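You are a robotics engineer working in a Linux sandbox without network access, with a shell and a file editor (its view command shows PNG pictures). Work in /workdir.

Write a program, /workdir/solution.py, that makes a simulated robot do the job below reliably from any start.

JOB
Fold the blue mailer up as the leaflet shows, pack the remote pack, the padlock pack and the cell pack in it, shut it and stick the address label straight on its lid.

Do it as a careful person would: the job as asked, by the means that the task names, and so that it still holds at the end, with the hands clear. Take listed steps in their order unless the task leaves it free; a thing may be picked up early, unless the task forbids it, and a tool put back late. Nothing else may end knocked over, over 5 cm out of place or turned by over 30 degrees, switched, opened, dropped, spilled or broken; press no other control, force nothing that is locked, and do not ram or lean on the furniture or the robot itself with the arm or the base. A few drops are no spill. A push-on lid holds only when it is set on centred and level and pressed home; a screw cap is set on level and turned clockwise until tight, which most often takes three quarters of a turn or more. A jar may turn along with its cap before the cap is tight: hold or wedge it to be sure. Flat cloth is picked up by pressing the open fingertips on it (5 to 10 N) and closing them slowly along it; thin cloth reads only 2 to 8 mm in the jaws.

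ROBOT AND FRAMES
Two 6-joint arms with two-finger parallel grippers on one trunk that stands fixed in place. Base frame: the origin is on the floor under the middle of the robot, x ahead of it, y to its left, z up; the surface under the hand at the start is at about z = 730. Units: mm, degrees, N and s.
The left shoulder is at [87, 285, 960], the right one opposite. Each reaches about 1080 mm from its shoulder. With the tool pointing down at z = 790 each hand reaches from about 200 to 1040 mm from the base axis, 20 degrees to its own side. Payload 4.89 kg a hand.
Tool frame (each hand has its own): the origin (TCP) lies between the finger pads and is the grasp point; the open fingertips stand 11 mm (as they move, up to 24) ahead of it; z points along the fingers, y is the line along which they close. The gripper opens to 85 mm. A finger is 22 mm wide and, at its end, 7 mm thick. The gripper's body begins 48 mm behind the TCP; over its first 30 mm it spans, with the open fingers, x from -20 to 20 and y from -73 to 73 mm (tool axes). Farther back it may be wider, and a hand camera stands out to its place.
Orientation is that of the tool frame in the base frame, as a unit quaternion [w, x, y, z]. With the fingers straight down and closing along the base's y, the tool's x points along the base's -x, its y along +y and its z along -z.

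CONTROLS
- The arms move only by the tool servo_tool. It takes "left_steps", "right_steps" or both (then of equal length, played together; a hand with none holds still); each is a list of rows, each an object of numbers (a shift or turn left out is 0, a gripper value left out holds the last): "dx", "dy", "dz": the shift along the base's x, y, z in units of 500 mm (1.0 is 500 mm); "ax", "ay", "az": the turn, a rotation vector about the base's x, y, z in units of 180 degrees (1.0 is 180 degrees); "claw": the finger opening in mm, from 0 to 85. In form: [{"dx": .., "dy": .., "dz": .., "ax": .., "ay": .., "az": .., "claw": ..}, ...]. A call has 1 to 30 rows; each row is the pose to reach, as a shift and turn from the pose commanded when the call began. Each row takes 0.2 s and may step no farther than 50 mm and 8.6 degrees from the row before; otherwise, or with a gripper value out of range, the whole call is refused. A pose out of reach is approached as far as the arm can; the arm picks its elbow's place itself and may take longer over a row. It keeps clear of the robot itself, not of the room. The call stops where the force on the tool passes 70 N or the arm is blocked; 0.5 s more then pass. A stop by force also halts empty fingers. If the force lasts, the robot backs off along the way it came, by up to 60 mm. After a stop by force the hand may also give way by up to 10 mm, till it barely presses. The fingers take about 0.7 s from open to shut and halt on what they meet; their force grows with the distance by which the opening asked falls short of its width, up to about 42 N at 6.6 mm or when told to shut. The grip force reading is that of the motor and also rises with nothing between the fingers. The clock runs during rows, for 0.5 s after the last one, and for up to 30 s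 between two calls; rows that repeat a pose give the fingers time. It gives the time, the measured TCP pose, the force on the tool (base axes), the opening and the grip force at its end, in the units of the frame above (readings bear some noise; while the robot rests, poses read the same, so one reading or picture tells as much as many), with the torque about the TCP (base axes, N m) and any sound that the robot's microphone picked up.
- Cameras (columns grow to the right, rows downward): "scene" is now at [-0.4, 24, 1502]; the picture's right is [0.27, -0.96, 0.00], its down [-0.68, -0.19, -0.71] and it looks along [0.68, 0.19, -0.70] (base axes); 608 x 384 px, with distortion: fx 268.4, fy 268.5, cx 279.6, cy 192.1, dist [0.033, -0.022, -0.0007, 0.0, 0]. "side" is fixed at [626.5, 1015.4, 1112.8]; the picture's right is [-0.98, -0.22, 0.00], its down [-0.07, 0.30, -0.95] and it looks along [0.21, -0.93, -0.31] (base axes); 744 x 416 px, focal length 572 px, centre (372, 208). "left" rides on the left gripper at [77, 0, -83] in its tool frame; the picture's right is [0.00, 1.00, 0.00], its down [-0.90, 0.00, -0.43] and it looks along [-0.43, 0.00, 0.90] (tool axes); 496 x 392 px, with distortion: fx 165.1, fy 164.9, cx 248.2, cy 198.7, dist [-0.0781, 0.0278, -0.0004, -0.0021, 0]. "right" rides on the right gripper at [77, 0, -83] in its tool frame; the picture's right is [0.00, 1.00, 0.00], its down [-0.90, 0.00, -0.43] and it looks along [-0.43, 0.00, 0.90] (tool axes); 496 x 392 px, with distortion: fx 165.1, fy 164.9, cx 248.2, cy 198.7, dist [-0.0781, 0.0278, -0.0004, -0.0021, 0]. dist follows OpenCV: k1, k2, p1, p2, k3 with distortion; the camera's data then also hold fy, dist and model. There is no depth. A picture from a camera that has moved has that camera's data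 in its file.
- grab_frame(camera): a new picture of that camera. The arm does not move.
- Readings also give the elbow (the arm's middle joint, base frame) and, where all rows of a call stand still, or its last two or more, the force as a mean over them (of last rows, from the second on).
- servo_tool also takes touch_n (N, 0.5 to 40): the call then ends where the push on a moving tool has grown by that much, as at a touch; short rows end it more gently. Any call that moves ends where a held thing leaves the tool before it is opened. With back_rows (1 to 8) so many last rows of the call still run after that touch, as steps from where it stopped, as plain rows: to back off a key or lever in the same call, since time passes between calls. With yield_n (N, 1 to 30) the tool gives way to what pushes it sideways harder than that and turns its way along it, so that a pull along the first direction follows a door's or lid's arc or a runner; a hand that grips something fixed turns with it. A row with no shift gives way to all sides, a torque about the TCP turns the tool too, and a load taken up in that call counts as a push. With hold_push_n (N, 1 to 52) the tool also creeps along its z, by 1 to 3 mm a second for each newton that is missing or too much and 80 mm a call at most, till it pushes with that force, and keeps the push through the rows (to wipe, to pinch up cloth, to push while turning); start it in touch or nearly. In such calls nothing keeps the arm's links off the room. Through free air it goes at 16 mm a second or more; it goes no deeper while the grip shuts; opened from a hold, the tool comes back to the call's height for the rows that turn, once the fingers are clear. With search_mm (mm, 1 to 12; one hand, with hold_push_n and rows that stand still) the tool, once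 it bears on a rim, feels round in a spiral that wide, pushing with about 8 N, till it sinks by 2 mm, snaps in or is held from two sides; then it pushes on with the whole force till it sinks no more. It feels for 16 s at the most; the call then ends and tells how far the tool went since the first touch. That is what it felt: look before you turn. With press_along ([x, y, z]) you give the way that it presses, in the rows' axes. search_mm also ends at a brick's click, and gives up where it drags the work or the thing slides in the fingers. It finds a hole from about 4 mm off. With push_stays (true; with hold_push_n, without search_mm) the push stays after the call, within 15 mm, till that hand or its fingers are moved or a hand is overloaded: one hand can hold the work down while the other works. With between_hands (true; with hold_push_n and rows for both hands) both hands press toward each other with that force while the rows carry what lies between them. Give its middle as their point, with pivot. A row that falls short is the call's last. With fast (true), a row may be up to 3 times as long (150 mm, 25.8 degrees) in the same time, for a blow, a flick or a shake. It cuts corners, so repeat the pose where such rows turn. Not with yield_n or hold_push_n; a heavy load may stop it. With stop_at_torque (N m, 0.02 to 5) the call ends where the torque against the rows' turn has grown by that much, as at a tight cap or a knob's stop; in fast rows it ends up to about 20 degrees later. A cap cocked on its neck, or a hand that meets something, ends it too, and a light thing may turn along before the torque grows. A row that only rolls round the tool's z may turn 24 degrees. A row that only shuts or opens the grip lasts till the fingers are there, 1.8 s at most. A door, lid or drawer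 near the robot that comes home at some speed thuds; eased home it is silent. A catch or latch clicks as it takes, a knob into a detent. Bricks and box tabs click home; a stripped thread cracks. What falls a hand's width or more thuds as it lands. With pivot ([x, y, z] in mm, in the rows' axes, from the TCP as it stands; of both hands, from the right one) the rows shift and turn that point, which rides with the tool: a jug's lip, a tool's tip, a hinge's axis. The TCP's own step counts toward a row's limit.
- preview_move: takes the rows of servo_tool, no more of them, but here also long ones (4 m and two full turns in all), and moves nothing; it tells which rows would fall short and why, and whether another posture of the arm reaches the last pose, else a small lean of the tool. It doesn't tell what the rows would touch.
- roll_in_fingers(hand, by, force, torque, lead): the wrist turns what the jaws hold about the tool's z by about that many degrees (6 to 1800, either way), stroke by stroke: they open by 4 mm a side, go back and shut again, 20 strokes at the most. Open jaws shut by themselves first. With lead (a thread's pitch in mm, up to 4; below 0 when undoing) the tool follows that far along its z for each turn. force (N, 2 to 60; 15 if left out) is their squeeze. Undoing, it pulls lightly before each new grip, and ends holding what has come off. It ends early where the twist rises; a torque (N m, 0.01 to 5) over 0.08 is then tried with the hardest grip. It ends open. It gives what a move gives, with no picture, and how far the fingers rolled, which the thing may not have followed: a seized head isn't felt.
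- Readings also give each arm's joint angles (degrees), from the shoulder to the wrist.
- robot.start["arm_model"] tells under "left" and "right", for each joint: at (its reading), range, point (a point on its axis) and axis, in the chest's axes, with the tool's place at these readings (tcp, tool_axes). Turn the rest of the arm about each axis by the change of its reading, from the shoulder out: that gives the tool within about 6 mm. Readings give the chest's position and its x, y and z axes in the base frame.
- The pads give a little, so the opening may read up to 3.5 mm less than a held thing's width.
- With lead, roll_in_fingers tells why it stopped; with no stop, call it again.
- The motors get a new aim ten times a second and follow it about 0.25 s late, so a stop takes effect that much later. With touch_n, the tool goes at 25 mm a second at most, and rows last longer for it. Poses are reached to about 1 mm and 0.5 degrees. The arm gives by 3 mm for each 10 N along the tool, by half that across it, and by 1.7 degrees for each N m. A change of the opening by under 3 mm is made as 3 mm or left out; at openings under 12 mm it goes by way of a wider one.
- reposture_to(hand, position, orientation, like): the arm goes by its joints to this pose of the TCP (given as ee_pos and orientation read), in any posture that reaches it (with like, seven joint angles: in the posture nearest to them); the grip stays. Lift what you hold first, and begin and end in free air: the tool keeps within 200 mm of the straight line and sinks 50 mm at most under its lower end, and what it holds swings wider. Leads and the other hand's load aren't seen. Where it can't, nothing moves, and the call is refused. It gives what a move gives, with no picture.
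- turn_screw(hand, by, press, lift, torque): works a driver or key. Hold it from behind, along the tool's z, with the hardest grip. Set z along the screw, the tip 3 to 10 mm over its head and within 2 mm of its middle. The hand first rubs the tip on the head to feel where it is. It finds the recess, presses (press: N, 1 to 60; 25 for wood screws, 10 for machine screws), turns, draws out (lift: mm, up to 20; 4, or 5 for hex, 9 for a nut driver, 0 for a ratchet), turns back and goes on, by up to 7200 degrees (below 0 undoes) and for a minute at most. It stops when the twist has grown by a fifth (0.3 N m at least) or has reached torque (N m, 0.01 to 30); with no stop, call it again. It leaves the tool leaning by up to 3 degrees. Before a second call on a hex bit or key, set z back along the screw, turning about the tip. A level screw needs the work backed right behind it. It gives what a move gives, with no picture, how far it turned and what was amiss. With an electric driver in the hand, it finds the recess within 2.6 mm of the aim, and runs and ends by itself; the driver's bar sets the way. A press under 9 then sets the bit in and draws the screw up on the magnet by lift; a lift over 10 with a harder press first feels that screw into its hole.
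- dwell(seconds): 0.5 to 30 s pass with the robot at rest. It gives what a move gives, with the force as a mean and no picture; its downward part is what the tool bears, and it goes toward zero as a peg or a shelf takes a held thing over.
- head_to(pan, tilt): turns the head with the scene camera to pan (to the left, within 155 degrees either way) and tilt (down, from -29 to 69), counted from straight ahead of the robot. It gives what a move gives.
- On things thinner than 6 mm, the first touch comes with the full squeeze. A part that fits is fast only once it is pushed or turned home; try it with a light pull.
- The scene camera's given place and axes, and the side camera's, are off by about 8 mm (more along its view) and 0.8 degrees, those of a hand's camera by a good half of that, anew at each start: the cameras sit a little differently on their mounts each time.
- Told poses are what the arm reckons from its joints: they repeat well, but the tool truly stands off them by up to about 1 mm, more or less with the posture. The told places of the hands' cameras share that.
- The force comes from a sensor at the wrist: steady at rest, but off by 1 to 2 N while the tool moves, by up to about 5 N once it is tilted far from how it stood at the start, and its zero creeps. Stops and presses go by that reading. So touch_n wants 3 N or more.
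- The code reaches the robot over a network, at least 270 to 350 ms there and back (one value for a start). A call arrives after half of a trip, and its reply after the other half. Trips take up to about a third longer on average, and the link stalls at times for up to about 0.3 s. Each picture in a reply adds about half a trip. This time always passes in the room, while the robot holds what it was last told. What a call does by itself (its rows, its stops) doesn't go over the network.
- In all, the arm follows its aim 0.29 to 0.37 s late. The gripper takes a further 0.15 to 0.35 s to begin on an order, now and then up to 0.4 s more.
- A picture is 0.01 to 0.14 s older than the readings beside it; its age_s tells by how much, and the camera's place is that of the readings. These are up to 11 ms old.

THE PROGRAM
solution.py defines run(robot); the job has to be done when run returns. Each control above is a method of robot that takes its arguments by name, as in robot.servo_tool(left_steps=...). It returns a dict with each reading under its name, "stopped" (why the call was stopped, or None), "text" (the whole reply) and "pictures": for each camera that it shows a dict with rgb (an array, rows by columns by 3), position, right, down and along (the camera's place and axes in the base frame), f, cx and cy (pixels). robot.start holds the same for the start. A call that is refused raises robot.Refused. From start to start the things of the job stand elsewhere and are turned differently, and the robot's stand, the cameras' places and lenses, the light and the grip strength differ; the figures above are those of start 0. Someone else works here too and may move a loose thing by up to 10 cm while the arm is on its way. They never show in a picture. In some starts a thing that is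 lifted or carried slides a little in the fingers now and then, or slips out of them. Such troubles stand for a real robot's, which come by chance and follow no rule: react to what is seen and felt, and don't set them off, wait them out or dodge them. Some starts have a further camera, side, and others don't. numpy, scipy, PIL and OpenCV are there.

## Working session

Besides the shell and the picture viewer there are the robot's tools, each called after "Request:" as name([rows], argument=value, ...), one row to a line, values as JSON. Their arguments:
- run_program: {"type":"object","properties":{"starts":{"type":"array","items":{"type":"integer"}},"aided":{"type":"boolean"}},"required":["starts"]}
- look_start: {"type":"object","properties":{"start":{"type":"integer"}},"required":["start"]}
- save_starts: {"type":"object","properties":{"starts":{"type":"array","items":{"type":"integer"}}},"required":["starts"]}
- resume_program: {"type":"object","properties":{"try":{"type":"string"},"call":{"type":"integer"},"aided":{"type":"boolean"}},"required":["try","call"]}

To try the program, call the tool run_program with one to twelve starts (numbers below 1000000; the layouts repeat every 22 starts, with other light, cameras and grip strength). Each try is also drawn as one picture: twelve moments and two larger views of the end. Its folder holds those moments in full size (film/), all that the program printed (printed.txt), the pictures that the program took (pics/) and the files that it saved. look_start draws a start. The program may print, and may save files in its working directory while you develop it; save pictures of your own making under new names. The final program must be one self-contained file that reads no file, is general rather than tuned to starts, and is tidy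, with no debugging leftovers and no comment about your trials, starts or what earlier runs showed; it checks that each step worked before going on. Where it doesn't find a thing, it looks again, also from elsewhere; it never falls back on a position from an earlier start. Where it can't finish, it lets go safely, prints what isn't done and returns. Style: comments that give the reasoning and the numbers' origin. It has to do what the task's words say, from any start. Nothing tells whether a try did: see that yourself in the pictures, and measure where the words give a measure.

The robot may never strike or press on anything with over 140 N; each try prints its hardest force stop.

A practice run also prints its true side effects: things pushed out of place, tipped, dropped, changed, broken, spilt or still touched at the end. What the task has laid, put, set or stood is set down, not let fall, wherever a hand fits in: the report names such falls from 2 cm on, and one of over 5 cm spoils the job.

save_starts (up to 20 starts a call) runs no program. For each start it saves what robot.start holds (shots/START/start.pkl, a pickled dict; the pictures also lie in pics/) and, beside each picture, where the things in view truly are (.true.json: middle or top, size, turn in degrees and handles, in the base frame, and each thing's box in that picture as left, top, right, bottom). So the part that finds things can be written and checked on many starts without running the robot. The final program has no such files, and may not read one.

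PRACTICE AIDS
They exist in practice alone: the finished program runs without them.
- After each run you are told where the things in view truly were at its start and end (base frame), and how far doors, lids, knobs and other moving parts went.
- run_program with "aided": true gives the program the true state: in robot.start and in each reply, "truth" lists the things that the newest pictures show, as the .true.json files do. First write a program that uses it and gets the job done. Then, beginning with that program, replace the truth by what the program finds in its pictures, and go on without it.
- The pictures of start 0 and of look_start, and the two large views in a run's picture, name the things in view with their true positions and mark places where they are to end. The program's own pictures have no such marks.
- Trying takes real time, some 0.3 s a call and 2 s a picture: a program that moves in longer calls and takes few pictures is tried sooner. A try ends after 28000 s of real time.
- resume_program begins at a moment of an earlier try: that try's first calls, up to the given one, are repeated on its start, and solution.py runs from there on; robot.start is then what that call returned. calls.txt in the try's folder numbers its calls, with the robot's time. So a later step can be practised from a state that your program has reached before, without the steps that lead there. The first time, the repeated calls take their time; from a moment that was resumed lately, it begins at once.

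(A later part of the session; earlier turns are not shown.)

```bash
cd /workdir/w; cat lib.py; cat ch.py
```

```text
import re, numpy as np, time, json, pickle
from scipy.spatial.transform import Rotation as Rot
np.set_printoptions(precision=1,suppress=True,linewidth=200)
A=lambda *x: np.array(x,float)
def q2R(q): return Rot.from_quat([q[1],q[2],q[3],q[0]]).as_matrix()
def R2q(R):
    x,y,z,w=Rot.from_matrix(R).as_quat(); return [float(w),float(x),float(y),float(z)]
DOWN=np.diag([-1.,1,-1])
def rz(a): return Rot.from_euler('z',a,degrees=True).as_matrix()
def ry(a): return Rot.from_euler('y',a,degrees=True).as_matrix()
def rx(a): return Rot.from_euler('x',a,degrees=True).as_matrix()
sind=lambda a:np.sin(np.radians(a)); cosd=lambda a:np.cos(np.radians(a))
def reach(w): return 11+np.sqrt(57.5**2-(37-(85-w)/2)**2)-44
HS=('left','right')
SHORT={'left':'L','right':'R','front':'f','back':'b','ear':'E','wall':'','outer':'O','inner':'I','top':'T','lid':'lid','wing':'W'}
class Stop(Exception): pass
class B:
    def __init__(s,robot):
        s.r=robot; s.last=robot.start; s.n=0
        s.cmd={}; s.claw={}
        for h in HS: s.sync(h); s.claw[h]=float(np.clip(round(s.last[h+'_grip_width']),0,85))
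        s.O=A(0,0,730); s.F=np.eye(3)
    def sync(s,h): s.cmd[h]=(np.array(s.last[h+'_ee_pos'],float),q2R(s.last[h+'_orientation']))
    def thing(s,n):
        for t in s.last.get('truth',[]):
            if t['name']==n: return t
    def frame(s):
        t=s.thing('blue mailer'); s.O=A(*t['centre'][:2],730); s.F=rz(t['yaw']+90)
    def T(s,p,R,w=None,at=(0,0,0)):
        "tool pose with the point `at` (from the middle of the fingertips' ends, tool axes) at p; all in the mailer frame"
        R=s.F@R; return (s.O+s.F@A(*p)-R@(A(*at)+A(0,0,reach(w or 0))),R,w)
    def tip(s,h):
        R=q2R(s.last[h+'_orientation'])
        return s.F.T@(np.array(s.last[h+'_ee_pos'])+R[:,2]*reach(min(85,max(0,s.last[h+'_grip_width'])))-s.O)
    def log(s,tag=''):
        r=s.last; o=f"#{s.n} {tag}"; V=lambda v,d=1:'('+','.join(f'{x:.{d}f}' for x in v)+')'
        for h in HS: o+=f" {h[0].upper()}{V(s.tip(h),0)}F{V(s.F.T@np.array(r[h+'_contact_force']),0)}w{r[h+'_grip_width']:.0f}"
        if r.get('stopped'): o+=' STOP:'+str(r['stopped'])[:60]
        for l in r['text'].split('\n'):
            if any(k in l for k in('sound','heard','short','click')): o+=' |'+l[:150]
        m=s.thing('blue mailer')
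        if m: o+=f" M{V(s.F.T@(np.array(m['centre'])-s.O),0)}y{m['yaw']+90:.0f} "+(f"t{m['tilt']} " if m['tilt'] else '')+' '.join(sorted(''.join(SHORT.get(x,x) for x in t['name'].split()[2:])+f"={t['now']:.0f}" for t in r['truth'] if 'now' in t and t['name'].startswith('blue') and abs(t['now'])>1.5))
        if type(s.r).__name__=='Fake': print(o.replace('-0,','0,').replace('-0)','0)')+s.r.report())
        else: open('log.txt','a').write(o.replace('-0,','0,').replace('-0)','0)')+'\n')
    def snap(s,tag,views=((150,25),),cam=None):
        if type(s.r).__name__=='Fake': s.r.snap(tag,views)
        elif cam: s.pic(cam)
    def go(s,tag='',step=45,astep=8,wait=0,left=None,right=None,**kw):
        tg={h:(v if isinstance(v,list) else [v]) for h,v in(('left',left),('right',right)) if v is not None}
        m=max(len(v) for v in tg.values())
        for v in tg.values(): v+= [v[-1]]*(m-len(v))
        cur={h:(*s.cmd[h],s.claw[h]) for h in tg}; rows={h:[] for h in tg}
        for k in range(m):
            n=1
            for h in tg:
                p,R=tg[h][k][:2]
                n=max(n,int(np.ceil(np.linalg.norm(p-cur[h][0])/step)),int(np.ceil(np.degrees(Rot.from_matrix(R@cur[h][1].T).magnitude())/astep)))
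            for h in tg:
                p,R,w=tg[h][k]; p0,R0,w0=cur[h]; w=w0 if w is None else w; rv=Rot.from_matrix(R@R0.T).as_rotvec()
                for j in range(1,n+1): rows[h].append((p0+(p-p0)*j/n,Rot.from_rotvec(rv*j/n).as_matrix()@R0,w))
                cur[h]=(p,R,w)
        for h in tg: rows[h]+=[rows[h][-1]]*wait
        N=len(rows[h]); i=0
        while i<N:
            a={}
            for h in tg:
                p0,R0=s.cmd[h]; a[h+'_steps']=[]
                for p,R,w in rows[h][i:i+30]:
                    d=(p-p0)/500; v=Rot.from_matrix(R@R0.T).as_rotvec()/np.pi
                    a[h+'_steps'].append(dict(zip(('dx','dy','dz','ax','ay','az','claw'),map(float,(*d,*v,w)))))
            s.last=s.r.servo_tool(**a,**kw); s.n+=1
            if type(s.r).__name__!='Fake': open('text.txt','a').write(f'#{s.n} {tag}\n'+s.last['text']+'\n')
            for h in tg:
                p,R,w=rows[h][min(N,i+30)-1]; s.cmd[h]=(p,R); s.claw[h]=w
                if 'hold_push_n' in kw or 'yield_n' in kw: s.sync(h)
            st=s.last['stopped']
            if st:
                for h in HS: s.sync(h)
                if 'left the tool' not in st: break
                s.log('  (left)'); i=min(N-1,i+int(re.search(r'row (\d+)',st)[1])-1)
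                i=min(range(max(0,i-3),i+1),key=lambda k:sum(np.linalg.norm(rows[h][k][0]-s.cmd[h][0])+3*np.degrees(Rot.from_matrix(rows[h][k][1]@s.cmd[h][1].T).magnitude()) for h in tg)-k*1e-3)
            elif 'out of reach' in s.last['text']: break
            else: i+=30
        if 'out of reach' in s.last['text']: s.log('SHORT '+tag); raise Stop()
        if tag: s.log(tag)
        return s.last
    def resync(s):
        s.dwell(.5)
        for h in HS: s.sync(h)
    def pic(s,cam='side'):
        r=s.r.grab_frame(camera=cam); s.n+=1
        if 'truth' in r: s.last=dict(s.last,truth=r['truth'])
        return r['pictures'][cam]
    def dwell(s,t,tag=''):
        s.last=s.r.dwell(seconds=t); s.n+=1
        if tag: s.log(tag)
from lib import *
def ori(z,x):
    z=A(*z);z/=np.linalg.norm(z);x=A(*x);x-=z*(z@x);x/=np.linalg.norm(x);return np.c_[x,np.cross(z,x),z]
MI=np.diag([1.,-1,1]); dirv=lambda a:A(cosd(a),sind(a))
class C(B):
    def S(b,s,p,R,w=None,at=(0,0,0)):
        return b.T(p,R,w,at) if s>0 else b.T(MI@A(*p),MI@R@MI,w,MI@A(*at))
    def mv(b,s,tag,way,other=None,**kw):
        a,o=HS if s>0 else HS[::-1]
        return b.go(tag,**{a:way,o:other},**kw)
    def need(b,name,s,lo,hi=999):
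        t=b.thing('blue mailer '+({1:'left ',-1:'right ',0:''}[s])+name)
        if t and not lo<=t['now']<=hi: b.log('FAIL '+name); raise Stop()
    def hold(b,s,u,v,w=40,tilt=35,deep=7):
        "the hand of side -s presses, for work on side s"
        R=rx(tilt)@rz(90)@DOWN; P=lambda z:b.S(s,(u,v,z),R,w,(11,0,0))
        b.mv(-s,'',[P(90),P(9)]); b.mv(-s,'hold',P(3-deep),step=4,wait=1)
    def front(b):
        T=b.T; v=45; at=(0,7,0)
        def Q(a,r=48):
            t=np.interp(a,[0,60,100,130],[55,45,30,20])
            return T((-51.4-r*cosd(a)-1.5*sind(a),v,1.5+r*sind(a)-1.5*cosd(a)),rx(-np.interp(a,[0,90],[0,15]))@ry(-t)@rz(-90)@DOWN,0,at)
        R=ry(-55)@rz(-90)@DOWN
        b.go(left=[T((-140,v,60),R,0,at),T((-135,v,-20),R,0,at)]); b.go('under',left=Q(-20))
        b.go('front',left=[Q(x) for x in range(-20,131,10)],step=10,wait=2); b.snap('front')
        b.go('off',left=[Q(x) for x in range(130,50,-10)]+[T((-100,v+30,90),ry(-40)@rz(-90)@DOWN,0,at)])
    def ear(b,s,k,e=30):
        "k=-1 front, +1 back"
        R=ori((0,-cosd(e),-sind(e)),(0,0,1)); W=56; hh=38   # tool y = -u
        def P(r,n,w=W,back=0,z=0):   # inner finger's pad corner r outward of the ear's crease, n inside the wall
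            return b.S(s,(k*(51.4+8-n),89.8+r,hh+z),R,w,(11,k*(w/2+back),0))
        b.mv(s,'',[P(70,-25,back=7,z=50),P(70,-25,back=7),P(34,-20,back=7)]); b.snap('ear0')
        b.mv(s,'ear90',[P(35*cosd(a)+1.5*sind(a),35*sind(a)+10*np.sin(np.radians(min(180,a*2))),back=7*(a<85)) for a in range(0,91,15)],step=8); b.snap('ear90')
        b.mv(s,'ear130',[P(-8,34),P(-18,28),P(-24,22)],step=8); b.snap('ear130')
        b.mv(s,'ear160',[P(-26,w/2-4,w) for w in(44,30,18,10)],step=8,wait=3); b.snap('ear160')
        b.mv(s,'',[P(-26,w/2-4,w) for w in(30,56)],wait=2)
        b.mv(s,'earoff',[P(-5,30),P(60,30),P(60,30,z=60)])
    def SP(b,s,v,z,t,w=0,y=0,u=0):
        "tool leaning t outward, closing along v; the point y (tool y, outward +) of the fingertips' ends at (u,v,z)"
        return b.S(s,(u,v,z),rx(-t)@DOWN,w,(0,y,0))
    def raise_side(b,s,u=25,top=85):
        P=lambda v,z,t,u=u:b.SP(s,v,z,t,0,-7,u)
        b.mv(s,'',[P(235,80,0),P(229,6,0)]); b.mv(s,'down',P(228,-.5,0),step=3)
        b.mv(s,'edge',P(220.5,-.5,0),step=2,wait=1)
        def E(a,r): return 93.4+r*cosd(a)+1.5*sind(a),1.0+r*sind(a)-1.5*cosd(a)
        for a0 in (0,10,20): b.mv(s,'lift',[P(*E(a,127),0) for a in np.linspace(a0,a0+10,4)[1:]],step=9,wait=1)
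        b.mv(s,'drop',[P(*E(29,135),0),P(*E(20,150),20),P(240,12,45)],step=20,wait=1)
        b.need('outer wall',s,3)
        b.mv(s,'under',[P(*E(5,112),50)],step=10,wait=1)
        b.mv(s,'up',[P(*E(a,112),45,u=u) for a in range(15,top+1,5)],step=12,wait=1); b.snap('up')
        b.mv(s,'back',[P(*E(a,112),45,u=u) for a in range(top,39,-10)]+[P(*E(35,150),45)],step=25)
    def chain(b,s,o,t,i,r,w):
        p=A(93.4,1.5)+63*dirv(o)+6.6*dirv(o+t)+r*dirv(o+t+i)
        return b.SP(s,*p,90-o-t-i,w)
    def precrease(b,s,o=45,tot=120):
        K=lambda *a:b.chain(s,*a)
        b.mv(s,'',[K(o,0,0,90,50),K(o,0,0,34,50)]); b.mv(s,'pinch',K(o,0,0,34,0),wait=4); b.snap('pinch')
        for f in (.25,.5,.75,1):
            b.mv(s,f'bend{f}',[K(o+(10-o)*x,tot/2*x,tot/2*x,34,0) for x in np.linspace(f-.25,f,4)[1:]],step=10,astep=6,wait=1)
        b.snap('bent',cam='side')
        b.mv(s,'ease',[K(10+30*x,tot/2-25*x,tot/2-25*x,34,0) for x in(.33,.67,1)],step=10,astep=6,wait=1)
        b.mv(s,'open',K(40,tot/2-25,tot/2-25,34,40),wait=3)
        b.mv(s,'free',K(40,tot/2-25,tot/2-25,85,40),wait=1); b.snap('free',cam='side')
    def roll(b,s):
        def I(o,x,r=45):
            return A(93.4,1.5)+63*dirv(o)+6.6*dirv(o+x/2)+r*dirv(o+x)+1.5*dirv(o+x-90)
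        def O(o,r): return A(93.4,1.5)+r*dirv(o)+1.5*dirv(o-90)
        def two(o,x,r1,r=45):
            p=I(o,x,r); d=p-O(o,r1); return b.SP(s,*p,np.degrees(np.arctan2(d[1],-d[0])),np.linalg.norm(d),-np.linalg.norm(d)/2)
        def one(o,t,back=0,r=45,w=85): return b.SP(s,*(O(o,r)+back*dirv(90-t)),t,w,w/2)
        b.mv(s,'',[b.SP(s,190,160,30,85),one(22,60,90),one(22,60)],step=30); b.snap('r0')
        b.mv(s,'r1',[one(o,np.interp(o,[30,90],[60,52])) for o in range(30,91,10)],step=8,astep=5,wait=1); b.snap('r1',cam='side')
        b.need('outer wall',s,80)
        b.mv(s,'x90',[two(90,x,45) for x in(50,60,70,80,90)],step=5,astep=4,wait=1); b.snap('x90')
        b.mv(s,'x135',[two(90,x,z) for x,z in((100,44),(110,41),(120,37),(135,33))],step=5,astep=4,wait=1); b.snap('x135',cam='side')
        for w in (30,24,18,14,10,0):
            b.mv(s,f'w{w}',b.SP(s,95-max(w,9.6)/2,32,0,w),wait=3)
        b.snap('shut',cam='side')
        b.mv(s,'open',b.SP(s,90.1,32,0,30),wait=3)
        b.mv(s,'away',b.SP(s,90.1,110,0,30))
    def FW(b,s,a,r=38,w=0,v=-35,lift=0,pitch=0,lean=25):
        "hand of side -s pinching the front wall, folded to a; fingertips r from the crease"
        return b.S(s,(-51.4-r*cosd(a),v,1.5+lift+r*sind(a)),ry(a-90-pitch)@rx(lean)@rz(90)@DOWN,w)
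    def pinch_front(b,s):
        b.mv(-s,'',[b.FW(s,50,130,50),b.FW(s,20,110,50),b.FW(s,0,90,50),b.FW(s,0,42,50)]); b.mv(-s,'pinchf',b.FW(s,0,42,0),wait=3); b.snap('pinchf')
    def under_side(b,s,u=10,top=85):
        P=lambda v,z,t,u=u:b.SP(s,v,z,t,0,-7,u)
        def E(a,r): return 93.4+r*cosd(a)+1.5*sind(a),1.0+r*sind(a)-1.5*cosd(a)
        b.mv(s,'lifted',[P(250,90,50),P(245,13,55)],other=b.FW(s,0,42,lift=45),step=30); b.snap('lifted',cam='side')
        b.mv(s,'under',P(210,13,55))
        b.mv(s,'lower',[P(*E(12,116),55),P(*E(15,112),55)],other=[b.FW(s,0,42,lift=10),b.FW(s,0,42,lift=0)],step=15,wait=1); b.snap('lower')
        b.need('outer wall',s,3)
        b.mv(s,'up',[P(*E(a,112),50,u=u) for a in range(20,top+1,5)],step=12,wait=1); b.snap('up')
        b.mv(s,'back',[P(*E(a,112),50,u=u) for a in range(top,39,-10)]+[P(*E(35,150),45)],step=25)
    def flat_ear(b,s,k,top=170,lift=45):
        u=k*(51.4+26)
        def P(a,r=36):
            t=np.interp(a,[0,60,100,170],[55,50,35,0])
            return b.SP(s,*(A(89.8,1.5+lift)+r*dirv(a)+1.5*dirv(a-90)),t,0,-7,u)
        b.mv(s,'',[b.SP(s,160,80,55,0,-7,u),b.SP(s,160,lift-15,55,0,-7,u),P(-20)],other=b.FW(s,0,42,lift=lift))
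        b.mv(s,'ear',[P(a) for a in range(-20,top+1,10)],step=10,wait=1); b.snap('ear')
        b.mv(s,'earoff',[P(a) for a in range(top,70,-15)]+[b.SP(s,140,80+lift,45,0,-7,u)],step=20)
    def under2(b,s,u=10):
        P=lambda v,z,t,u=u:b.SP(s,v,z,t,0,-7,u)
        def E(a,r): return 93.4+r*cosd(a)+1.5*sind(a),1.0+r*sind(a)-1.5*cosd(a)
        b.mv(s,'lifted',[P(250,90,50),P(245,13,55)],other=b.FW(s,0,42,lift=45),step=30)
        b.mv(s,'under',P(205,13,55))
        b.mv(s,'lower',[P(*E(10,112),55)],other=[b.FW(s,0,42,lift=10),b.FW(s,0,42,lift=0)],step=15,wait=1)
        b.mv(-s,'front',[b.FW(s,a,42) for a in range(0,91,6)]+[b.FW(s,91,42)]); b.snap('f')
        b.mv(s,'up',[P(*E(a,112),50,u=u*(90-a)/70) for a in range(20,91,5)],step=12,wait=1); b.snap('up')
    def roll2(b,s):
        def I(x,r=45):
            t=min(x*.85,95); return A(93.4,64.5)+6.6*dirv(90+t)+r*dirv(90+x)+1.5*dirv(x)
        def two(x,z1,r=45):
            p=I(x,r); d=p-A(94.9,z1); return b.SP(s,*p,np.degrees(np.arctan2(d[1],-d[0])),np.linalg.norm(d),-np.linalg.norm(d)/2)
        b.mv(s,'open',[b.SP(s,*I(0),52,w,-w/2-7) for w in(10,20,30,40,50,60,68)],wait=1)
        for xs in((10,20,30),(40,50)): b.mv(s,f'x{xs[-1]}',[b.SP(s,*I(x),52,68,-34-7*(x<40)) for x in xs],step=10,wait=1)
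        b.mv(s,'two',[two(60,42)],wait=2); b.snap('two')
        b.mv(s,'x90',[two(x,43) for x in(70,80,90)],step=5,astep=4,wait=1); b.snap('x90')
        b.mv(s,'x135',[two(x,z) for x,z in((100,42),(110,40),(120,37),(135,33))],step=5,astep=4,wait=1); b.snap('x135',cam='side')
        for w in (30,24,18,14,10,0):
            b.mv(s,f'w{w}',b.SP(s,95-max(w,9.6)/2,32,0,w),wait=3)
        b.snap('shut',cam='side')
        b.mv(s,'open',b.SP(s,90.1,32,0,30),wait=3)
        b.mv(s,'away',b.SP(s,90.1,110,0,30))
```

```bash
cd /workdir/w; cat ch2.py
```

```text
from ch import *
def E(a,r): return 93.4+r*cosd(a)+1.5*sind(a),1.0+r*sind(a)-1.5*cosd(a)
class D(C):
    def pinch_front(b,s,a=26):
        R=ry(a-90)@rx(25)@rz(90)@DOWN; P=lambda u,z,w:b.S(s,(u,-35,z),R,w)
        b.mv(-s,'',[P(-135,90,50),P(-132,24,50),P(-120,12,50),P(-89.2,3,50)]); b.mv(-s,'fork',[P(-89.2,3,w) for w in(35,18)],wait=2)
        b.mv(-s,'pinchf',[P(-89.2,12,18),P(-89.2,20,18),P(-89.2,20,0)],wait=3); b.snap('pinchf')
    def swing(b,s,top=102,rest=45):
        R=ori((.08,-sind(52),-cosd(52)),(0,0,1)); H=lambda z,u=140,v=68:b.S(s,(u,v,z),R,0,(-11,0,0))
        def G(a):
            r=102.8+2*sind(min(a,90)); c=a+np.interp(a,[0,70],[26,0])
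            return b.S(s,(51.4-r*cosd(a)-42*cosd(c),-35,1.5+r*sind(a)+42*sind(c)),ry(c-90)@rx(25)@rz(90)@DOWN,0)
        b.mv(s,'',[H(90,100,110),H(25),H(8)]); b.mv(s,'press',H(0),step=4,wait=1); b.snap('press')
        b.mv(-s,'swing',[G(a) for a in list(range(0,top,7))+[top]],step=25,wait=1); b.snap('swing')
        b.mv(-s,'ease',[G(a) for a in list(range(top,rest,-7))+[rest]],step=25)
        b.mv(s,'',[H(20,135,80),H(50,135,185),H(90,120,200)])
        b.mv(-s,'lay',[G(a) for a in list(range(rest,0,-7))+[0]],step=25); b.snap('lay')
    def front_up(b,s,a0=28):
        b.mv(-s,'front',[b.FW(s,a,42) for a in range(a0,91,7)]+[b.FW(s,91,42)])
    def under3(b,s,u=-15):
        P=lambda v,z,t,u=u:b.SP(s,v,z,t,0,-7,u)
        b.mv(s,'lifted',[P(200,120,55),P(250,70,55),P(245,13,55)],other=[b.FW(s,80,42,lift=15),b.FW(s,65,42,lift=40),b.FW(s,60,42,lift=45)],step=30); b.snap('lifted')
        b.mv(s,'under',P(205,13,55))
        b.mv(s,'lower',[P(*E(10,112),55)],other=[b.FW(s,70,42,lift=20),b.FW(s,80,42),b.FW(s,91,42)],step=15,wait=1)
        b.mv(s,'up',[P(*E(a,112),50,u=u*(90-a)/70) for a in range(20,91,5)],step=12,wait=1); b.snap('up')
    def roll3(b,s):
        def I(x,r=45):
            t=min(x*.85,95); return A(93.4,64.5)+6.6*dirv(90+t)+r*dirv(90+x)+1.5*dirv(x)
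        def two(x,z1,r=45):
            p=I(x,r); d=p-A(94.9,z1); return b.SP(s,*p,np.degrees(np.arctan2(d[1],-d[0])),np.linalg.norm(d),-np.linalg.norm(d)/2)
        b.mv(s,'open',[b.SP(s,*I(0),52,w,-w/2-7) for w in(10,20,30,40,50,60,68)],wait=1)
        b.mv(s,'x50',[b.SP(s,*I(x),52,68,-34-7*(x<40)) for x in (10,20,30,40,50)],step=10)
        b.mv(s,'two',[two(60,42)],wait=1); b.snap('two')
        b.mv(s,'x135',[two(x,z) for x,z in((70,43),(80,43),(90,43),(100,42),(110,40),(120,37),(135,33))],step=6,astep=5,wait=1); b.snap('x135')
        b.mv(s,'down',b.SP(s,95-17,9,0,34),step=8,wait=1)
        for w in (28,22,16,10,0): b.mv(s,f'w{w}',b.SP(s,95-max(w,9.6)/2,9,0,w),wait=2)
        b.snap('shut',cam='side')
        b.mv(s,'open',b.SP(s,90.1,9,0,30),wait=2)
        b.mv(s,'away',b.SP(s,90.1,85,0,30))
        b.mv(s,'',b.SP(s,88,72,0,0),wait=3); b.mv(s,'top',b.SP(s,88,60,0,0),step=4,wait=1); b.mv(s,'off',b.SP(s,88,85,0,0))
    def round(b,s,tag,k,a,h,v0,A1,A2,over,el=35,yw=15,base=(51.4,1.5)):
        "push a flap round; its parent stands at angle a (k=+1 back, -1 front), hinge at v0, h up the parent"
        e1=A(0,1,0); e3=A(k*cosd(a),0,sind(a)); e2=A(-k*sind(a),0,cosd(a)); O=A(k*base[0],v0,base[1])+h*e3
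        d=-cosd(el)*(cosd(yw)*e1+sind(yw)*e2)-sind(el)*e3; R=ori(d,(-1,0,0))
        Q=lambda x,y,up=0:b.S(s,O+x*e1+y*e2+A(0,0,up),R,0)
        arc=lambda a0,a1:[Q(A1*cosd(t)+2,A2*sind(t)) for t in range(a0,a1,15 if a1>a0 else -15)]
        b.mv(s,'',[Q(85,-35,25),Q(A1,-32)]); b.snap(tag+'0')
        b.mv(s,tag+'90',[Q(A1+2,-15)]+arc(0,91),step=12); b.snap(tag+'90')
        b.mv(s,tag,arc(105,151)+[Q(-A1+4,15-over)],step=10,wait=1); b.snap(tag)
        b.mv(s,tag+'off',[Q(-A1+4,A2),Q(-10,A2+8),Q(40,A2+8),Q(70,A2+8,25)],step=30)
    def back_up(b,s,a0=25,top=99,r=110):
        R=ori((.12,-cosd(22),-sind(22)),(-1,0,0))
        P=lambda a,v=104:b.S(s,(51.4+r*cosd(a)+12*sind(a),v,1.5+r*sind(a)-12*cosd(a)),R,0)
        b.mv(s,'',[b.S(s,(60,170,95),R,0),P(a0+15,175),P(a0,165)]); b.mv(s,'bu0',P(a0)); b.snap('bu0')
        for k,q in enumerate(((a0+10,66),(70,86),(90,top+1))): b.mv(s,'bu',[P(a) for a in range(*q,5)],step=15,wait=1)
        b.snap('bu')
        b.mv(s,'buoff',[P(80),P(80,175)])
    def WP(b,s,w=0,lift=0,z=32,u=-5,dv=0):
        return b.S(s,(u,90.1+dv,z+lift),ry(-15)@DOWN,w)
    def wall_pinch(b,s):
        b.mv(s,'',[b.WP(s,36,70,dv=60),b.WP(s,36,60),b.WP(s,36)]); b.mv(s,'wpinch',b.WP(s,0),wait=3)
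    def wall_release(b,s):
        b.mv(s,'',b.WP(s,36),wait=2); b.mv(s,'wrel',b.WP(s,36,65))
    def front_release(b,s):
        b.mv(-s,'frel',b.FW(s,90,42,36),wait=2); b.mv(-s,'',[b.FW(s,90,100,36)])
    def under4(b,s,u=0):
        P=lambda v,z,t,u=u:b.SP(s,v,z,t,0,-7,u)
        b.mv(s,'lifted',[P(200,120,55),P(250,70,55),P(245,13,55)],other=[b.WP(-s),b.WP(-s,0,35)],step=30); b.snap('lifted')
        b.mv(s,'under',P(205,13,55))
        b.mv(s,'lower',[P(*E(10,112),55)],other=[b.WP(-s)],step=15,wait=1)
        b.mv(s,'up',[P(*E(a,112),50) for a in range(20,91,5)],step=12,wait=1); b.snap('up')
    def tuck(b,s,top=135,lean=30,v=25):
        def G(t,l=0,r=28,w=0):
            K=A(51.4-99*sind(l),v,63.9+99*cosd(l)); c=l+t
            return b.S(s,K+r*A(-sind(c),0,cosd(c)),ry(-c)@rx(-lean)@rz(-90)@DOWN,w)
        b.mv(s,'',[G(25,0,130,50),G(0,0,95,50),G(0,0,28,50)]); b.mv(s,'tpinch',G(0),wait=3); b.snap('tp')
        L=lambda t:np.interp(t,[0,70,top],[0,0,-18])
        b.mv(s,'tuck',[G(t,L(t)) for t in list(range(0,top,7))+[top]],wait=1); b.snap('tuck')
        b.mv(s,'tease',[G(t,L(t)) for t in range(top,69,-7)]); b.mv(s,'topen',G(72,0,28,40),wait=2); b.mv(s,'toff',G(72,0,95,40))
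    def lid_hold(b,s):
        R=ori((0,-sind(35),-cosd(35)),(0,0,-1)); P=lambda z,v=90.5:b.S(s,(0,v,z),R,60,(11,0,0))
        b.mv(s,'',[P(110,125),P(72)]); b.mv(s,'lhold',P(63),step=4,wait=1); b.snap('lhold')
    def shut(b,s,v=15):
        def G(l,t,ra,rb):
            d=A(-sind(l),cosd(l)); K=A(51.4,63.9)+99*d; e=A(-sind(l+t),cosd(l+t))
            a=K-ra*d+1.5*A(d[1],-d[0]); c=K+rb*e+1.5*A(e[1],-e[0]); y=a-c; w=np.linalg.norm(y); m=(a+c)/2
            return b.S(s,(m[0],v,m[1]),ry(-np.degrees(np.arctan2(y[1],y[0])))@rz(-90)@DOWN,w)
        def F(l,ra,tilt,w=85,back=0,z=0):
            d=A(-sind(l),cosd(l)); a=A(51.4,63.9)+(99-ra)*d+(1.5+back)*A(d[1],-d[0])
            return b.S(s,(a[0],v,a[1]+z),ry(-tilt)@rz(-90)@DOWN,w,(0,w/2,0))
        b.mv(s,'',[F(0,25,5,back=10,z=70),F(0,25,5,back=10)]); b.snap('s0')
        b.mv(s,'s25',[F(l,25,5) for l in range(0,26,5)],step=12); b.snap('s25')
        b.mv(s,'s40',[G(30,72,25,48),G(36,82,27,46),G(41,92,29,44)],wait=2)
        b.mv(s,'s48',[G(44,102,30,42),G(47,109,31,40),G(50,114,32,38)],wait=2); b.snap('s50')
        b.mv(s,'s64',[G(l,114,32,38) for l in(54,58,62,64)],wait=1); b.snap('s64',cam='side')
        b.mv(s,'sopen',[F(64,32,25,w) for w in(50,60,70,80)],wait=1)
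        b.mv(s,'s88',[F(l,28,np.interp(l,[64,85],[25,0]),80) for l in(68,72,76,80,84,88)],step=8,wait=1); b.snap('s88')
        b.mv(s,'s92',F(92,28,0,80),wait=1); b.mv(s,'soff',F(90,28,0,80,z=50)); b.snap('end',cam='side')
    def BW(b,s,a,r,v,el=None):
        "closed fingers' side against the outside of the back wall or lid, folded to a"
        el=np.interp(a,[60,100,140],[22,35,48]) if el is None else el
        du=np.interp(a,[40,85,105,140],[.12,-.2,-.2,.05]); roll=np.interp(a,[95,140],[0,50])
        R=ori((du,-cosd(el),-sind(el)),(-cosd(roll),0,sind(roll)))
        n=A(sind(a),0,-cosd(a)); off=1.5+11*abs(R[:,0]@n)+7*abs(R[:,1]@n)
        return b.S(s,A(51.4+r*cosd(a),v,1.5+r*sind(a))+off*n,R,0)
    def over_back(b,s,a0=25,top=139,holds=(20,)):
        P=lambda a,v=None:b.BW(s,a,np.interp(a,[80,105],[110,50]),np.interp(a,[80,105],[104,68]) if v is None else v)
        b.mv(s,'',[P(a0+15,200),P(a0,165)]); b.mv(s,'bu0',P(a0)); b.snap('bu0')
        b.mv(s,'bu80',[P(a) for a in range(a0,81,5)],step=20); b.snap('bu80')
        b.mv(s,'bu105',[P(a) for a in range(80,106,5)],step=20); b.snap('bu105')
        for t in holds:
            b.mv(s,'over',[P(a) for a in list(range(105,top,5))+[top]],step=12); b.dwell(t,'held'); b.snap('over',cam='side')
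            b.mv(s,'',[P(a) for a in range(top,104,-7)]+[b.BW(s,a,50,68,35) for a in (100,90,80,68)]); b.dwell(.5,'rest'); b.snap('rest')
        b.mv(s,'buoff',b.BW(s,68,55,175,35))
    def nudge_back(b,s,top=93,tag='nudge'):
        R=ori((-.15,-cosd(28),-sind(28)),(-1,0,0)); P=lambda a,v=79,z=0:b.S(s,(51.4+50*cosd(a)+13,v,48+z),R,0)
        b.mv(s,'',[P(90,175,35),P(62,150,10),P(62)]); b.mv(s,tag,[P(80),P(top)],step=10,wait=1); b.snap(tag)
        b.mv(s,tag+'off',[P(80),P(68),P(68,150,10),P(90,175,35)],step=25)
    def under5(b,s,u=-15):
        P=lambda v,z,t,u=u:b.SP(s,v,z,t,0,-7,u)
        b.mv(s,'lifted',[P(200,120,55),P(250,70,55),P(245,13,55)],other=[b.FW(s,70,42,lift=8),b.FW(s,50,42,lift=22),b.FW(s,42,42,lift=38)],step=30); b.snap('lifted')
        b.mv(s,'under',P(205,13,55))
        b.mv(s,'lower',[P(*E(10,112),55)],other=[b.FW(s,50,42,lift=12),b.FW(s,60,42),b.FW(s,75,42),b.FW(s,91,42)],step=15,wait=1)
        b.mv(s,'up',[P(*E(a,112),50,u=u*(90-a)/70) for a in range(20,91,5)],step=12,wait=1); b.snap('up')
    def nudge2(b,s,a0=48,top=96,tag='nudge'):
        P=lambda a,v=104:b.BW(s,a,110,v)
        b.mv(s,'',[P(a0+25,200),P(a0,170),P(a0)]); b.mv(s,tag,[P(a) for a in range(a0,top+1,6)],step=20); b.snap(tag)
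        b.mv(s,tag+'off',[P(a) for a in range(top-4,72,-2)]+[P(64),P(64,170),P(85,200)],step=25)
    def side_off(b,s):
        P=lambda v,z,t:b.SP(s,v,z,t,0,-7,0)
        b.mv(s,'sideoff',[P(*E(a,112),50) for a in range(80,29,-10)]+[P(*E(28,150),50)],step=25)
    def side_on(b,s):
        P=lambda v,z,t:b.SP(s,v,z,t,0,-7,0)
        b.mv(s,'',[P(*E(35,165),50),P(*E(22,150),50),P(*E(22,112),50)]); b.mv(s,'up',[P(*E(a,112),50) for a in range(30,91,5)],step=12,wait=1)
```

```bash
cd /workdir; cat runs/026_start2/log.txt | cut -c1-230; ls runs/026_start2/pics; cat w/lg; cat w/mont.py
```

```text
#0 start L(-50,34,49)F(0,2,11)w4 R(15,-161,45)F(0,1,-1)w0 M(2,1,1)y-1 RbE=90 RfE=92 b=70 f=89
#1 lifted L(-84,34,62)F(-1,-3,-1)w3 R(-14,-249,8)F(-1,0,4)w0 M(3,1,23)y-1 t7 RfE=92 f=36
#2 under L(-84,34,62)F(-1,-3,-1)w3 R(-15,-209,7)F(0,-1,0)w0 M(3,1,24)y-1 t6 RO=3 RbE=90 RfE=92 f=36
#3 lower L(-48,34,46)F(3,-2,17)w4 R(-15,-208,13)F(0,0,-1)w0 M(7,1,1)y0 RI=5 RO=10 RT=6 RfE=92 b=70 f=86
#4 up L(-48,34,46)F(4,-3,17)w4 R(0,-99,108)F(0,0,0)w0 M(7,1,1)y0 RI=6 RO=84 RT=7 RbE=90 RfE=92 b=70 f=87
#5 sideoff L(-48,34,46)F(4,-3,17)w4 R(1,-230,65)F(-1,1,-1)w0 M(7,1,1)y0 RO=39 RfE=92 b=70 f=87
#7 nudge L(-49,34,46)F(2,-2,16)w4 R(53,-103,112)F(2,0,0)w0 M(5,1,2)y-1 t1 RO=39 RbE=90 RlidW=10 b=93 f=88 lid=6
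#8 nudgeoff L(-49,34,46)F(3,-1,16)w4 R(74,-199,111)F(0,0,0)w0 M(5,1,1)y-1 RfE=92 b=81 f=88
#10 up L(-49,34,46)F(3,0,15)w4 R(0,-99,108)F(0,-1,0)w0 M(5,1,1)y-1 RI=3 RO=86 RT=4 RbE=90 RfE=92 b=81 f=87
#11 open L(-49,34,46)F(3,0,15)w4 R(0,-119,84)F(0,-1,0)w68 M(5,1,1)y-1 RI=3 RO=87 RT=4 RbE=90 RfE=92 b=81 f=87
#12 x50 L(-49,34,46)F(3,-1,16)w4 R(0,-76,73)F(0,-2,0)w68 M(5,1,1)y-1 RI=13 RO=90 RT=36 RbE=91 RfE=92 f=87
#13 two L(-49,34,46)F(3,0,15)w4 R(0,-72,68)F(0,-1,1)w69 M(5,1,1)y-1 RI=13 RO=90 RT=45 RbE=90 RfE=92 b=81 f=87
#14   (left) L(-49,34,46)F(0,-1,0)w4 R(0,-73,34)F(-2,1,2)w42 STOP:stopped in row 14 (right hand): the held thing left the tool M(4,1,2)y-1 RI=57 RO=90 RT=77 RbE=90 RfE=92 b=82 f=88
#15 x135 L(-49,34,46)F(1,-2,1)w3 R(0,-74,33)F(-1,2,1)w42 M(4,1,2)y-1 RI=58 RO=90 RT=78 RbE=89 RfE=92 b=82 f=88
#16 down L(-49,34,46)F(1,-1,1)w3 R(0,-78,9)F(0,1,1)w35 M(4,2,2)y-1 RI=75 RO=89 RT=82 RbE=91 RfE=92 b=81 f=89
#17 w28 L(-49,35,46)F(1,-1,2)w3 R(0,-81,9)F(-1,1,-1)w28 M(4,1,2)y-1 RI=81 RO=89 RT=82 RbE=89 RfE=91 b=82 f=89
#18 w22 L(-49,35,46)F(0,-1,0)w3 R(0,-84,9)F(1,2,0)w23 M(3,1,2)y-1 RI=90 RO=89 RT=78 RbE=89 RfE=89 b=82 f=89
#19 w16 L(-49,34,46)F(1,-4,1)w3 R(0,-86,9)F(-1,3,0)w17 M(4,1,2)y-1 RI=99 RO=89 RT=74 RbE=89 RfE=89 b=82 f=89
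#20 w10 L(-49,34,46)F(1,-2,-1)w3 R(0,-90,9)F(-1,3,2)w9 M(4,1,2)y-1 RI=110 RO=90 RT=70 RbE=90 RfE=90 b=81 f=89
#21 w0 L(-49,34,46)F(1,-3,1)w3 R(0,-90,9)F(-1,4,0)w9 M(4,1,2)y-1 RI=110 RO=90 RT=71 RbE=90 RfE=90 b=81 f=89
#23 open L(-49,35,46)F(0,-1,1)w3 R(0,-90,9)F(0,1,0)w30 M(4,1,2)y-1 RI=108 RO=90 RT=71 RbE=90 RfE=90 b=81 f=89
#24 away L(-49,35,46)F(0,-1,1)w3 R(0,-90,85)F(0,1,0)w30 M(4,1,2)y-1 RI=108 RO=90 RT=71 RbE=90 RfE=90 f=89
#26 top L(-49,35,46)F(1,-1,-1)w3 R(0,-87,67)F(-3,0,13)w0 M(4,1,2)y-1 RI=103 RO=90 RT=76 RbE=90 RfE=90 f=89
#27 off L(-49,35,46)F(0,-1,1)w3 R(0,-89,85)F(0,0,-1)w0 M(4,1,2)y-1 RI=105 RO=90 RT=74 RbE=90 RfE=90 f=89
#29 nudge L(-49,35,46)F(-1,0,2)w3 R(53,-105,112)F(2,-1,0)w0 M(2,1,2)y-1 t1 RI=105 RO=90 RT=74 RbE=90 RlidW=9 b=91 f=90 lid=6
#30 nudgeoff L(-49,35,46)F(0,-1,2)w3 R(74,-200,111)F(0,1,0)w0 M(3,1,2)y-1 RT=74 RfE=90 b=91 f=89
#31 f93 L(-48,35,46)F(-2,-2,9)w4 R(74,-200,110)F(0,0,0)w0 M(3,1,1)y-1 RT=74 RfE=90 b=82 f=91
#34 wpinch L(-50,34,46)F(2,-4,7)w3 R(-5,-90,31)F(-1,3,0)w10 M(3,1,2)y-1 RI=106 RO=90 RT=75 RbE=90 RfE=90 b=82 f=88
#35 frel L(-52,36,43)F(0,-1,0)w36 R(-5,-91,31)F(0,1,-1)w10 M(3,0,2)y-1 RI=106 RO=90 RT=75 RbE=89 RfE=89 b=82 f=82
#38 bear90 L(24,92,32)F(0,-1,0)w0 R(-5,-90,31)F(-1,-1,-1)w10 M(2,1,2)y-1 LbE=96 RI=106 RO=90 RT=74 RbE=89 RfE=89
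#39 bear L(39,60,31)F(-1,-3,0)w0 R(-5,-91,31)F(1,0,-1)w10 M(3,1,2)y-1 LbE=163 RI=106 RO=90 RT=74 RbE=89 RfE=89 b=82
#40 bearoff L(16,160,57)F(-1,-3,0)w0 R(-5,-90,31)F(0,0,-1)w10 M(3,1,2)y-1 LbE=86 RI=106 RO=90 RT=74 RbE=89 RfE=89
#42 fear90 L(-24,92,31)F(0,-1,0)w0 R(-5,-90,32)F(1,-1,-2)w10 M(4,0,2)y-2 LbE=86 LfE=95 RI=106 RO=90 RT=74 RbE=89 RfE=89
#43 fear L(-38,60,31)F(2,-1,0)w0 R(-5,-90,32)F(-1,0,-1)w10 M(2,1,2)y-1 LbE=86 LfE=170 RI=106 RO=90 RT=74 RbE=89 RfE=89 f=81
#44 fearoff L(-16,161,56)F(1,-3,-1)w0 R(-5,-90,32)F(-1,1,-1)w10 M(3,1,2)y-1 LfE=89 RI=106 RO=90 RT=74 RbE=89 RfE=89
#45 lifted L(0,249,6)F(0,-2,0)w0 R(-5,-91,66)F(-1,0,-2)w10 M(2,0,36)y-1 RI=107 RO=90 RT=73 RbE=89 RfE=89 b=82 f=81
#46 under L(0,209,6)F(0,-2,-1)w0 R(-5,-91,66)F(0,1,-1)w9 M(2,0,36)y-1 RI=107 RO=90 RT=73 RbE=89 RfE=89 f=81
#47 lower L(0,209,13)F(1,-2,-1)w0 R(-5,-91,32)F(0,0,-2)w9 M(3,0,2)y-1 LI=5 LO=10 LT=6 RI=106 RO=90 RT=74 RbE=89 RfE=90 f=81
#48 up L(0,100,107)F(0,-1,0)w0 R(-5,-91,32)F(0,-1,-1)w9 M(3,0,2)y-1 LI=6 LO=84 LT=7 LfE=89 RI=107 RO=90 RT=74 RbE=89 RfE=90
#49 open L(0,121,83)F(0,-2,0)w68 R(-5,-91,32)F(-1,-1,0)w9 M(3,0,2)y-1 LI=4 LO=85 LT=5 LfE=89 RI=107 RO=90 RT=73 RbE=89 RfE=90
#50 x50 L(0,77,72)F(0,0,1)w68 R(-5,-91,32)F(-2,-2,2)w9 M(3,0,2)y-1 LI=13 LO=92 LT=33 LbE=103 LfE=102 RI=107 RO=90 RT=73 RbE=89 RfE=90
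#51 two L(0,73,67)F(-1,-1,1)w68 R(-5,-91,32)F(-1,-1,-1)w9 M(3,0,2)y-1 LI=13 LO=92 LT=43 LbE=102 LfE=102 RI=107 RO=90 RT=73 RbE=89 RfE=90
#52 x135 L(0,75,33)F(0,0,2)w42 R(-5,-91,32)F(1,0,-1)w9 M(3,0,2)y-1 LI=54 LO=90 LT=80 LbE=92 LfE=93 RI=107 RO=90 RT=73 RbE=89 RfE=90
#53 down L(0,79,9)F(0,1,1)w33 R(-5,-91,32)F(0,0,-1)w9 M(3,0,2)y-1 LI=77 LO=90 LT=80 LbE=93 LfE=93 RI=107 RO=90 RT=73 RbE=90 RfE=90
#54 w28 L(0,81,8)F(-1,2,1)w27 R(-5,-91,32)F(-1,-2,0)w9 M(3,0,2)y-1 LI=83 LO=90 LT=80 LbE=92 LfE=92 RI=107 RO=90 RT=73 RbE=90 RfE=90
#55 w22 L(0,85,8)F(-1,1,1)w21 R(-5,-91,32)F(0,0,-1)w9 M(3,0,2)y-1 LI=89 LO=89 LT=80 LbE=89 LfE=89 RI=107 RO=90 RT=73 RbE=90 RfE=90
#56   (left) L(1,87,8)F(-1,1,0)w16 R(-5,-91,32)F(-1,-1,-1)w9 STOP:stopped in row 3 (left hand): the held thing left the tool;  M(3,0,2)y-1 LI=109 LO=90 LT=70 LbE=90 LfE=90 RI=108 RO=90 RT=73 RbE=90 RfE=90
#57 w16 L(0,87,8)F(0,1,-1)w16 R(-5,-91,32)F(-1,-2,-1)w9 M(2,0,2)y-1 LI=109 LO=90 LT=70 LbE=90 LfE=90 RI=108 RO=90 RT=73 RbE=90 RfE=90
#58 w10 L(0,90,9)F(-1,1,-1)w11 R(-5,-91,32)F(0,-1,-1)w9 M(3,0,2)y-1 LI=109 LO=90 LT=69 LbE=90 LfE=90 RI=108 RO=90 RT=73 RbE=90 RfE=90
#59 w0 L(0,90,9)F(-1,2,0)w9 R(-5,-91,32)F(0,-2,-1)w9 M(3,0,2)y-1 LI=110 LO=90 LT=70 LbE=90 LfE=90 RI=108 RO=90 RT=73 RbE=90 RfE=90
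#61 open L(0,90,10)F(0,-1,0)w30 R(-5,-90,32)F(0,1,-2)w9 M(3,1,2)y-1 LI=102 LO=89 LT=66 LbE=89 LfE=89 RI=108 RO=90 RT=72 RbE=90 RfE=90
#62 away L(0,90,85)F(0,0,0)w30 R(-5,-91,32)F(-1,1,-2)w9 M(3,0,2)y-1 LI=64 LT=45 LbE=86 LfE=87 RI=108 RO=90 RT=72 RbE=90 RfE=90
#64 top L(1,87,66)F(0,0,12)w0 R(-5,-91,32)F(-2,0,-1)w9 M(3,0,2)y-1 LI=75 LO=32 LbE=85 LfE=87 RI=108 RO=90 RT=72 RbE=90 RfE=90
#65 off L(0,88,85)F(0,0,0)w0 R(-5,-91,32)F(-1,0,-1)w9 M(3,0,2)y-1 LI=64 LT=45 LbE=85 LfE=87 RI=109 RO=90 RT=72 RbE=90 RfE=90
092_side.json
092_side.png
136_side.json
136_side.png
143_side.json
143_side.png
#!/bin/bash
D=$(/workdir/w/last ${1:-1}); echo $D; sed -E 's/the force on the tool changed.*asked[^M]*/touch /' $D/log.txt; tail -8 $D/printed.txt | cut -c1-300
import sys
from PIL import Image, ImageDraw
def mont(files,out,cols=3,scale=1.0,rot=False):
    ims=[Image.open(f).convert('RGB') for f in files]
    ims=[i.resize((int(i.width*scale),int(i.height*scale)),Image.LANCZOS) for i in ims]
    if rot: ims=[i.rotate(180) for i in ims]
    w=max(i.width for i in ims);h=max(i.height for i in ims)
    W=Image.new('RGB',(w*cols,h*((len(ims)+cols-1)//cols)))
    for k,i in enumerate(ims):
        ImageDraw.Draw(i).text((3,3),files[k].split('/')[-1],fill=(255,0,0))
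        W.paste(i,((k%cols)*w,(k//cols)*h))
    W.save(out)
if __name__=='__main__':
    mont(sys.argv[4:],sys.argv[1],int(sys.argv[2]),abs(float(sys.argv[3])),float(sys.argv[3])<0)
```

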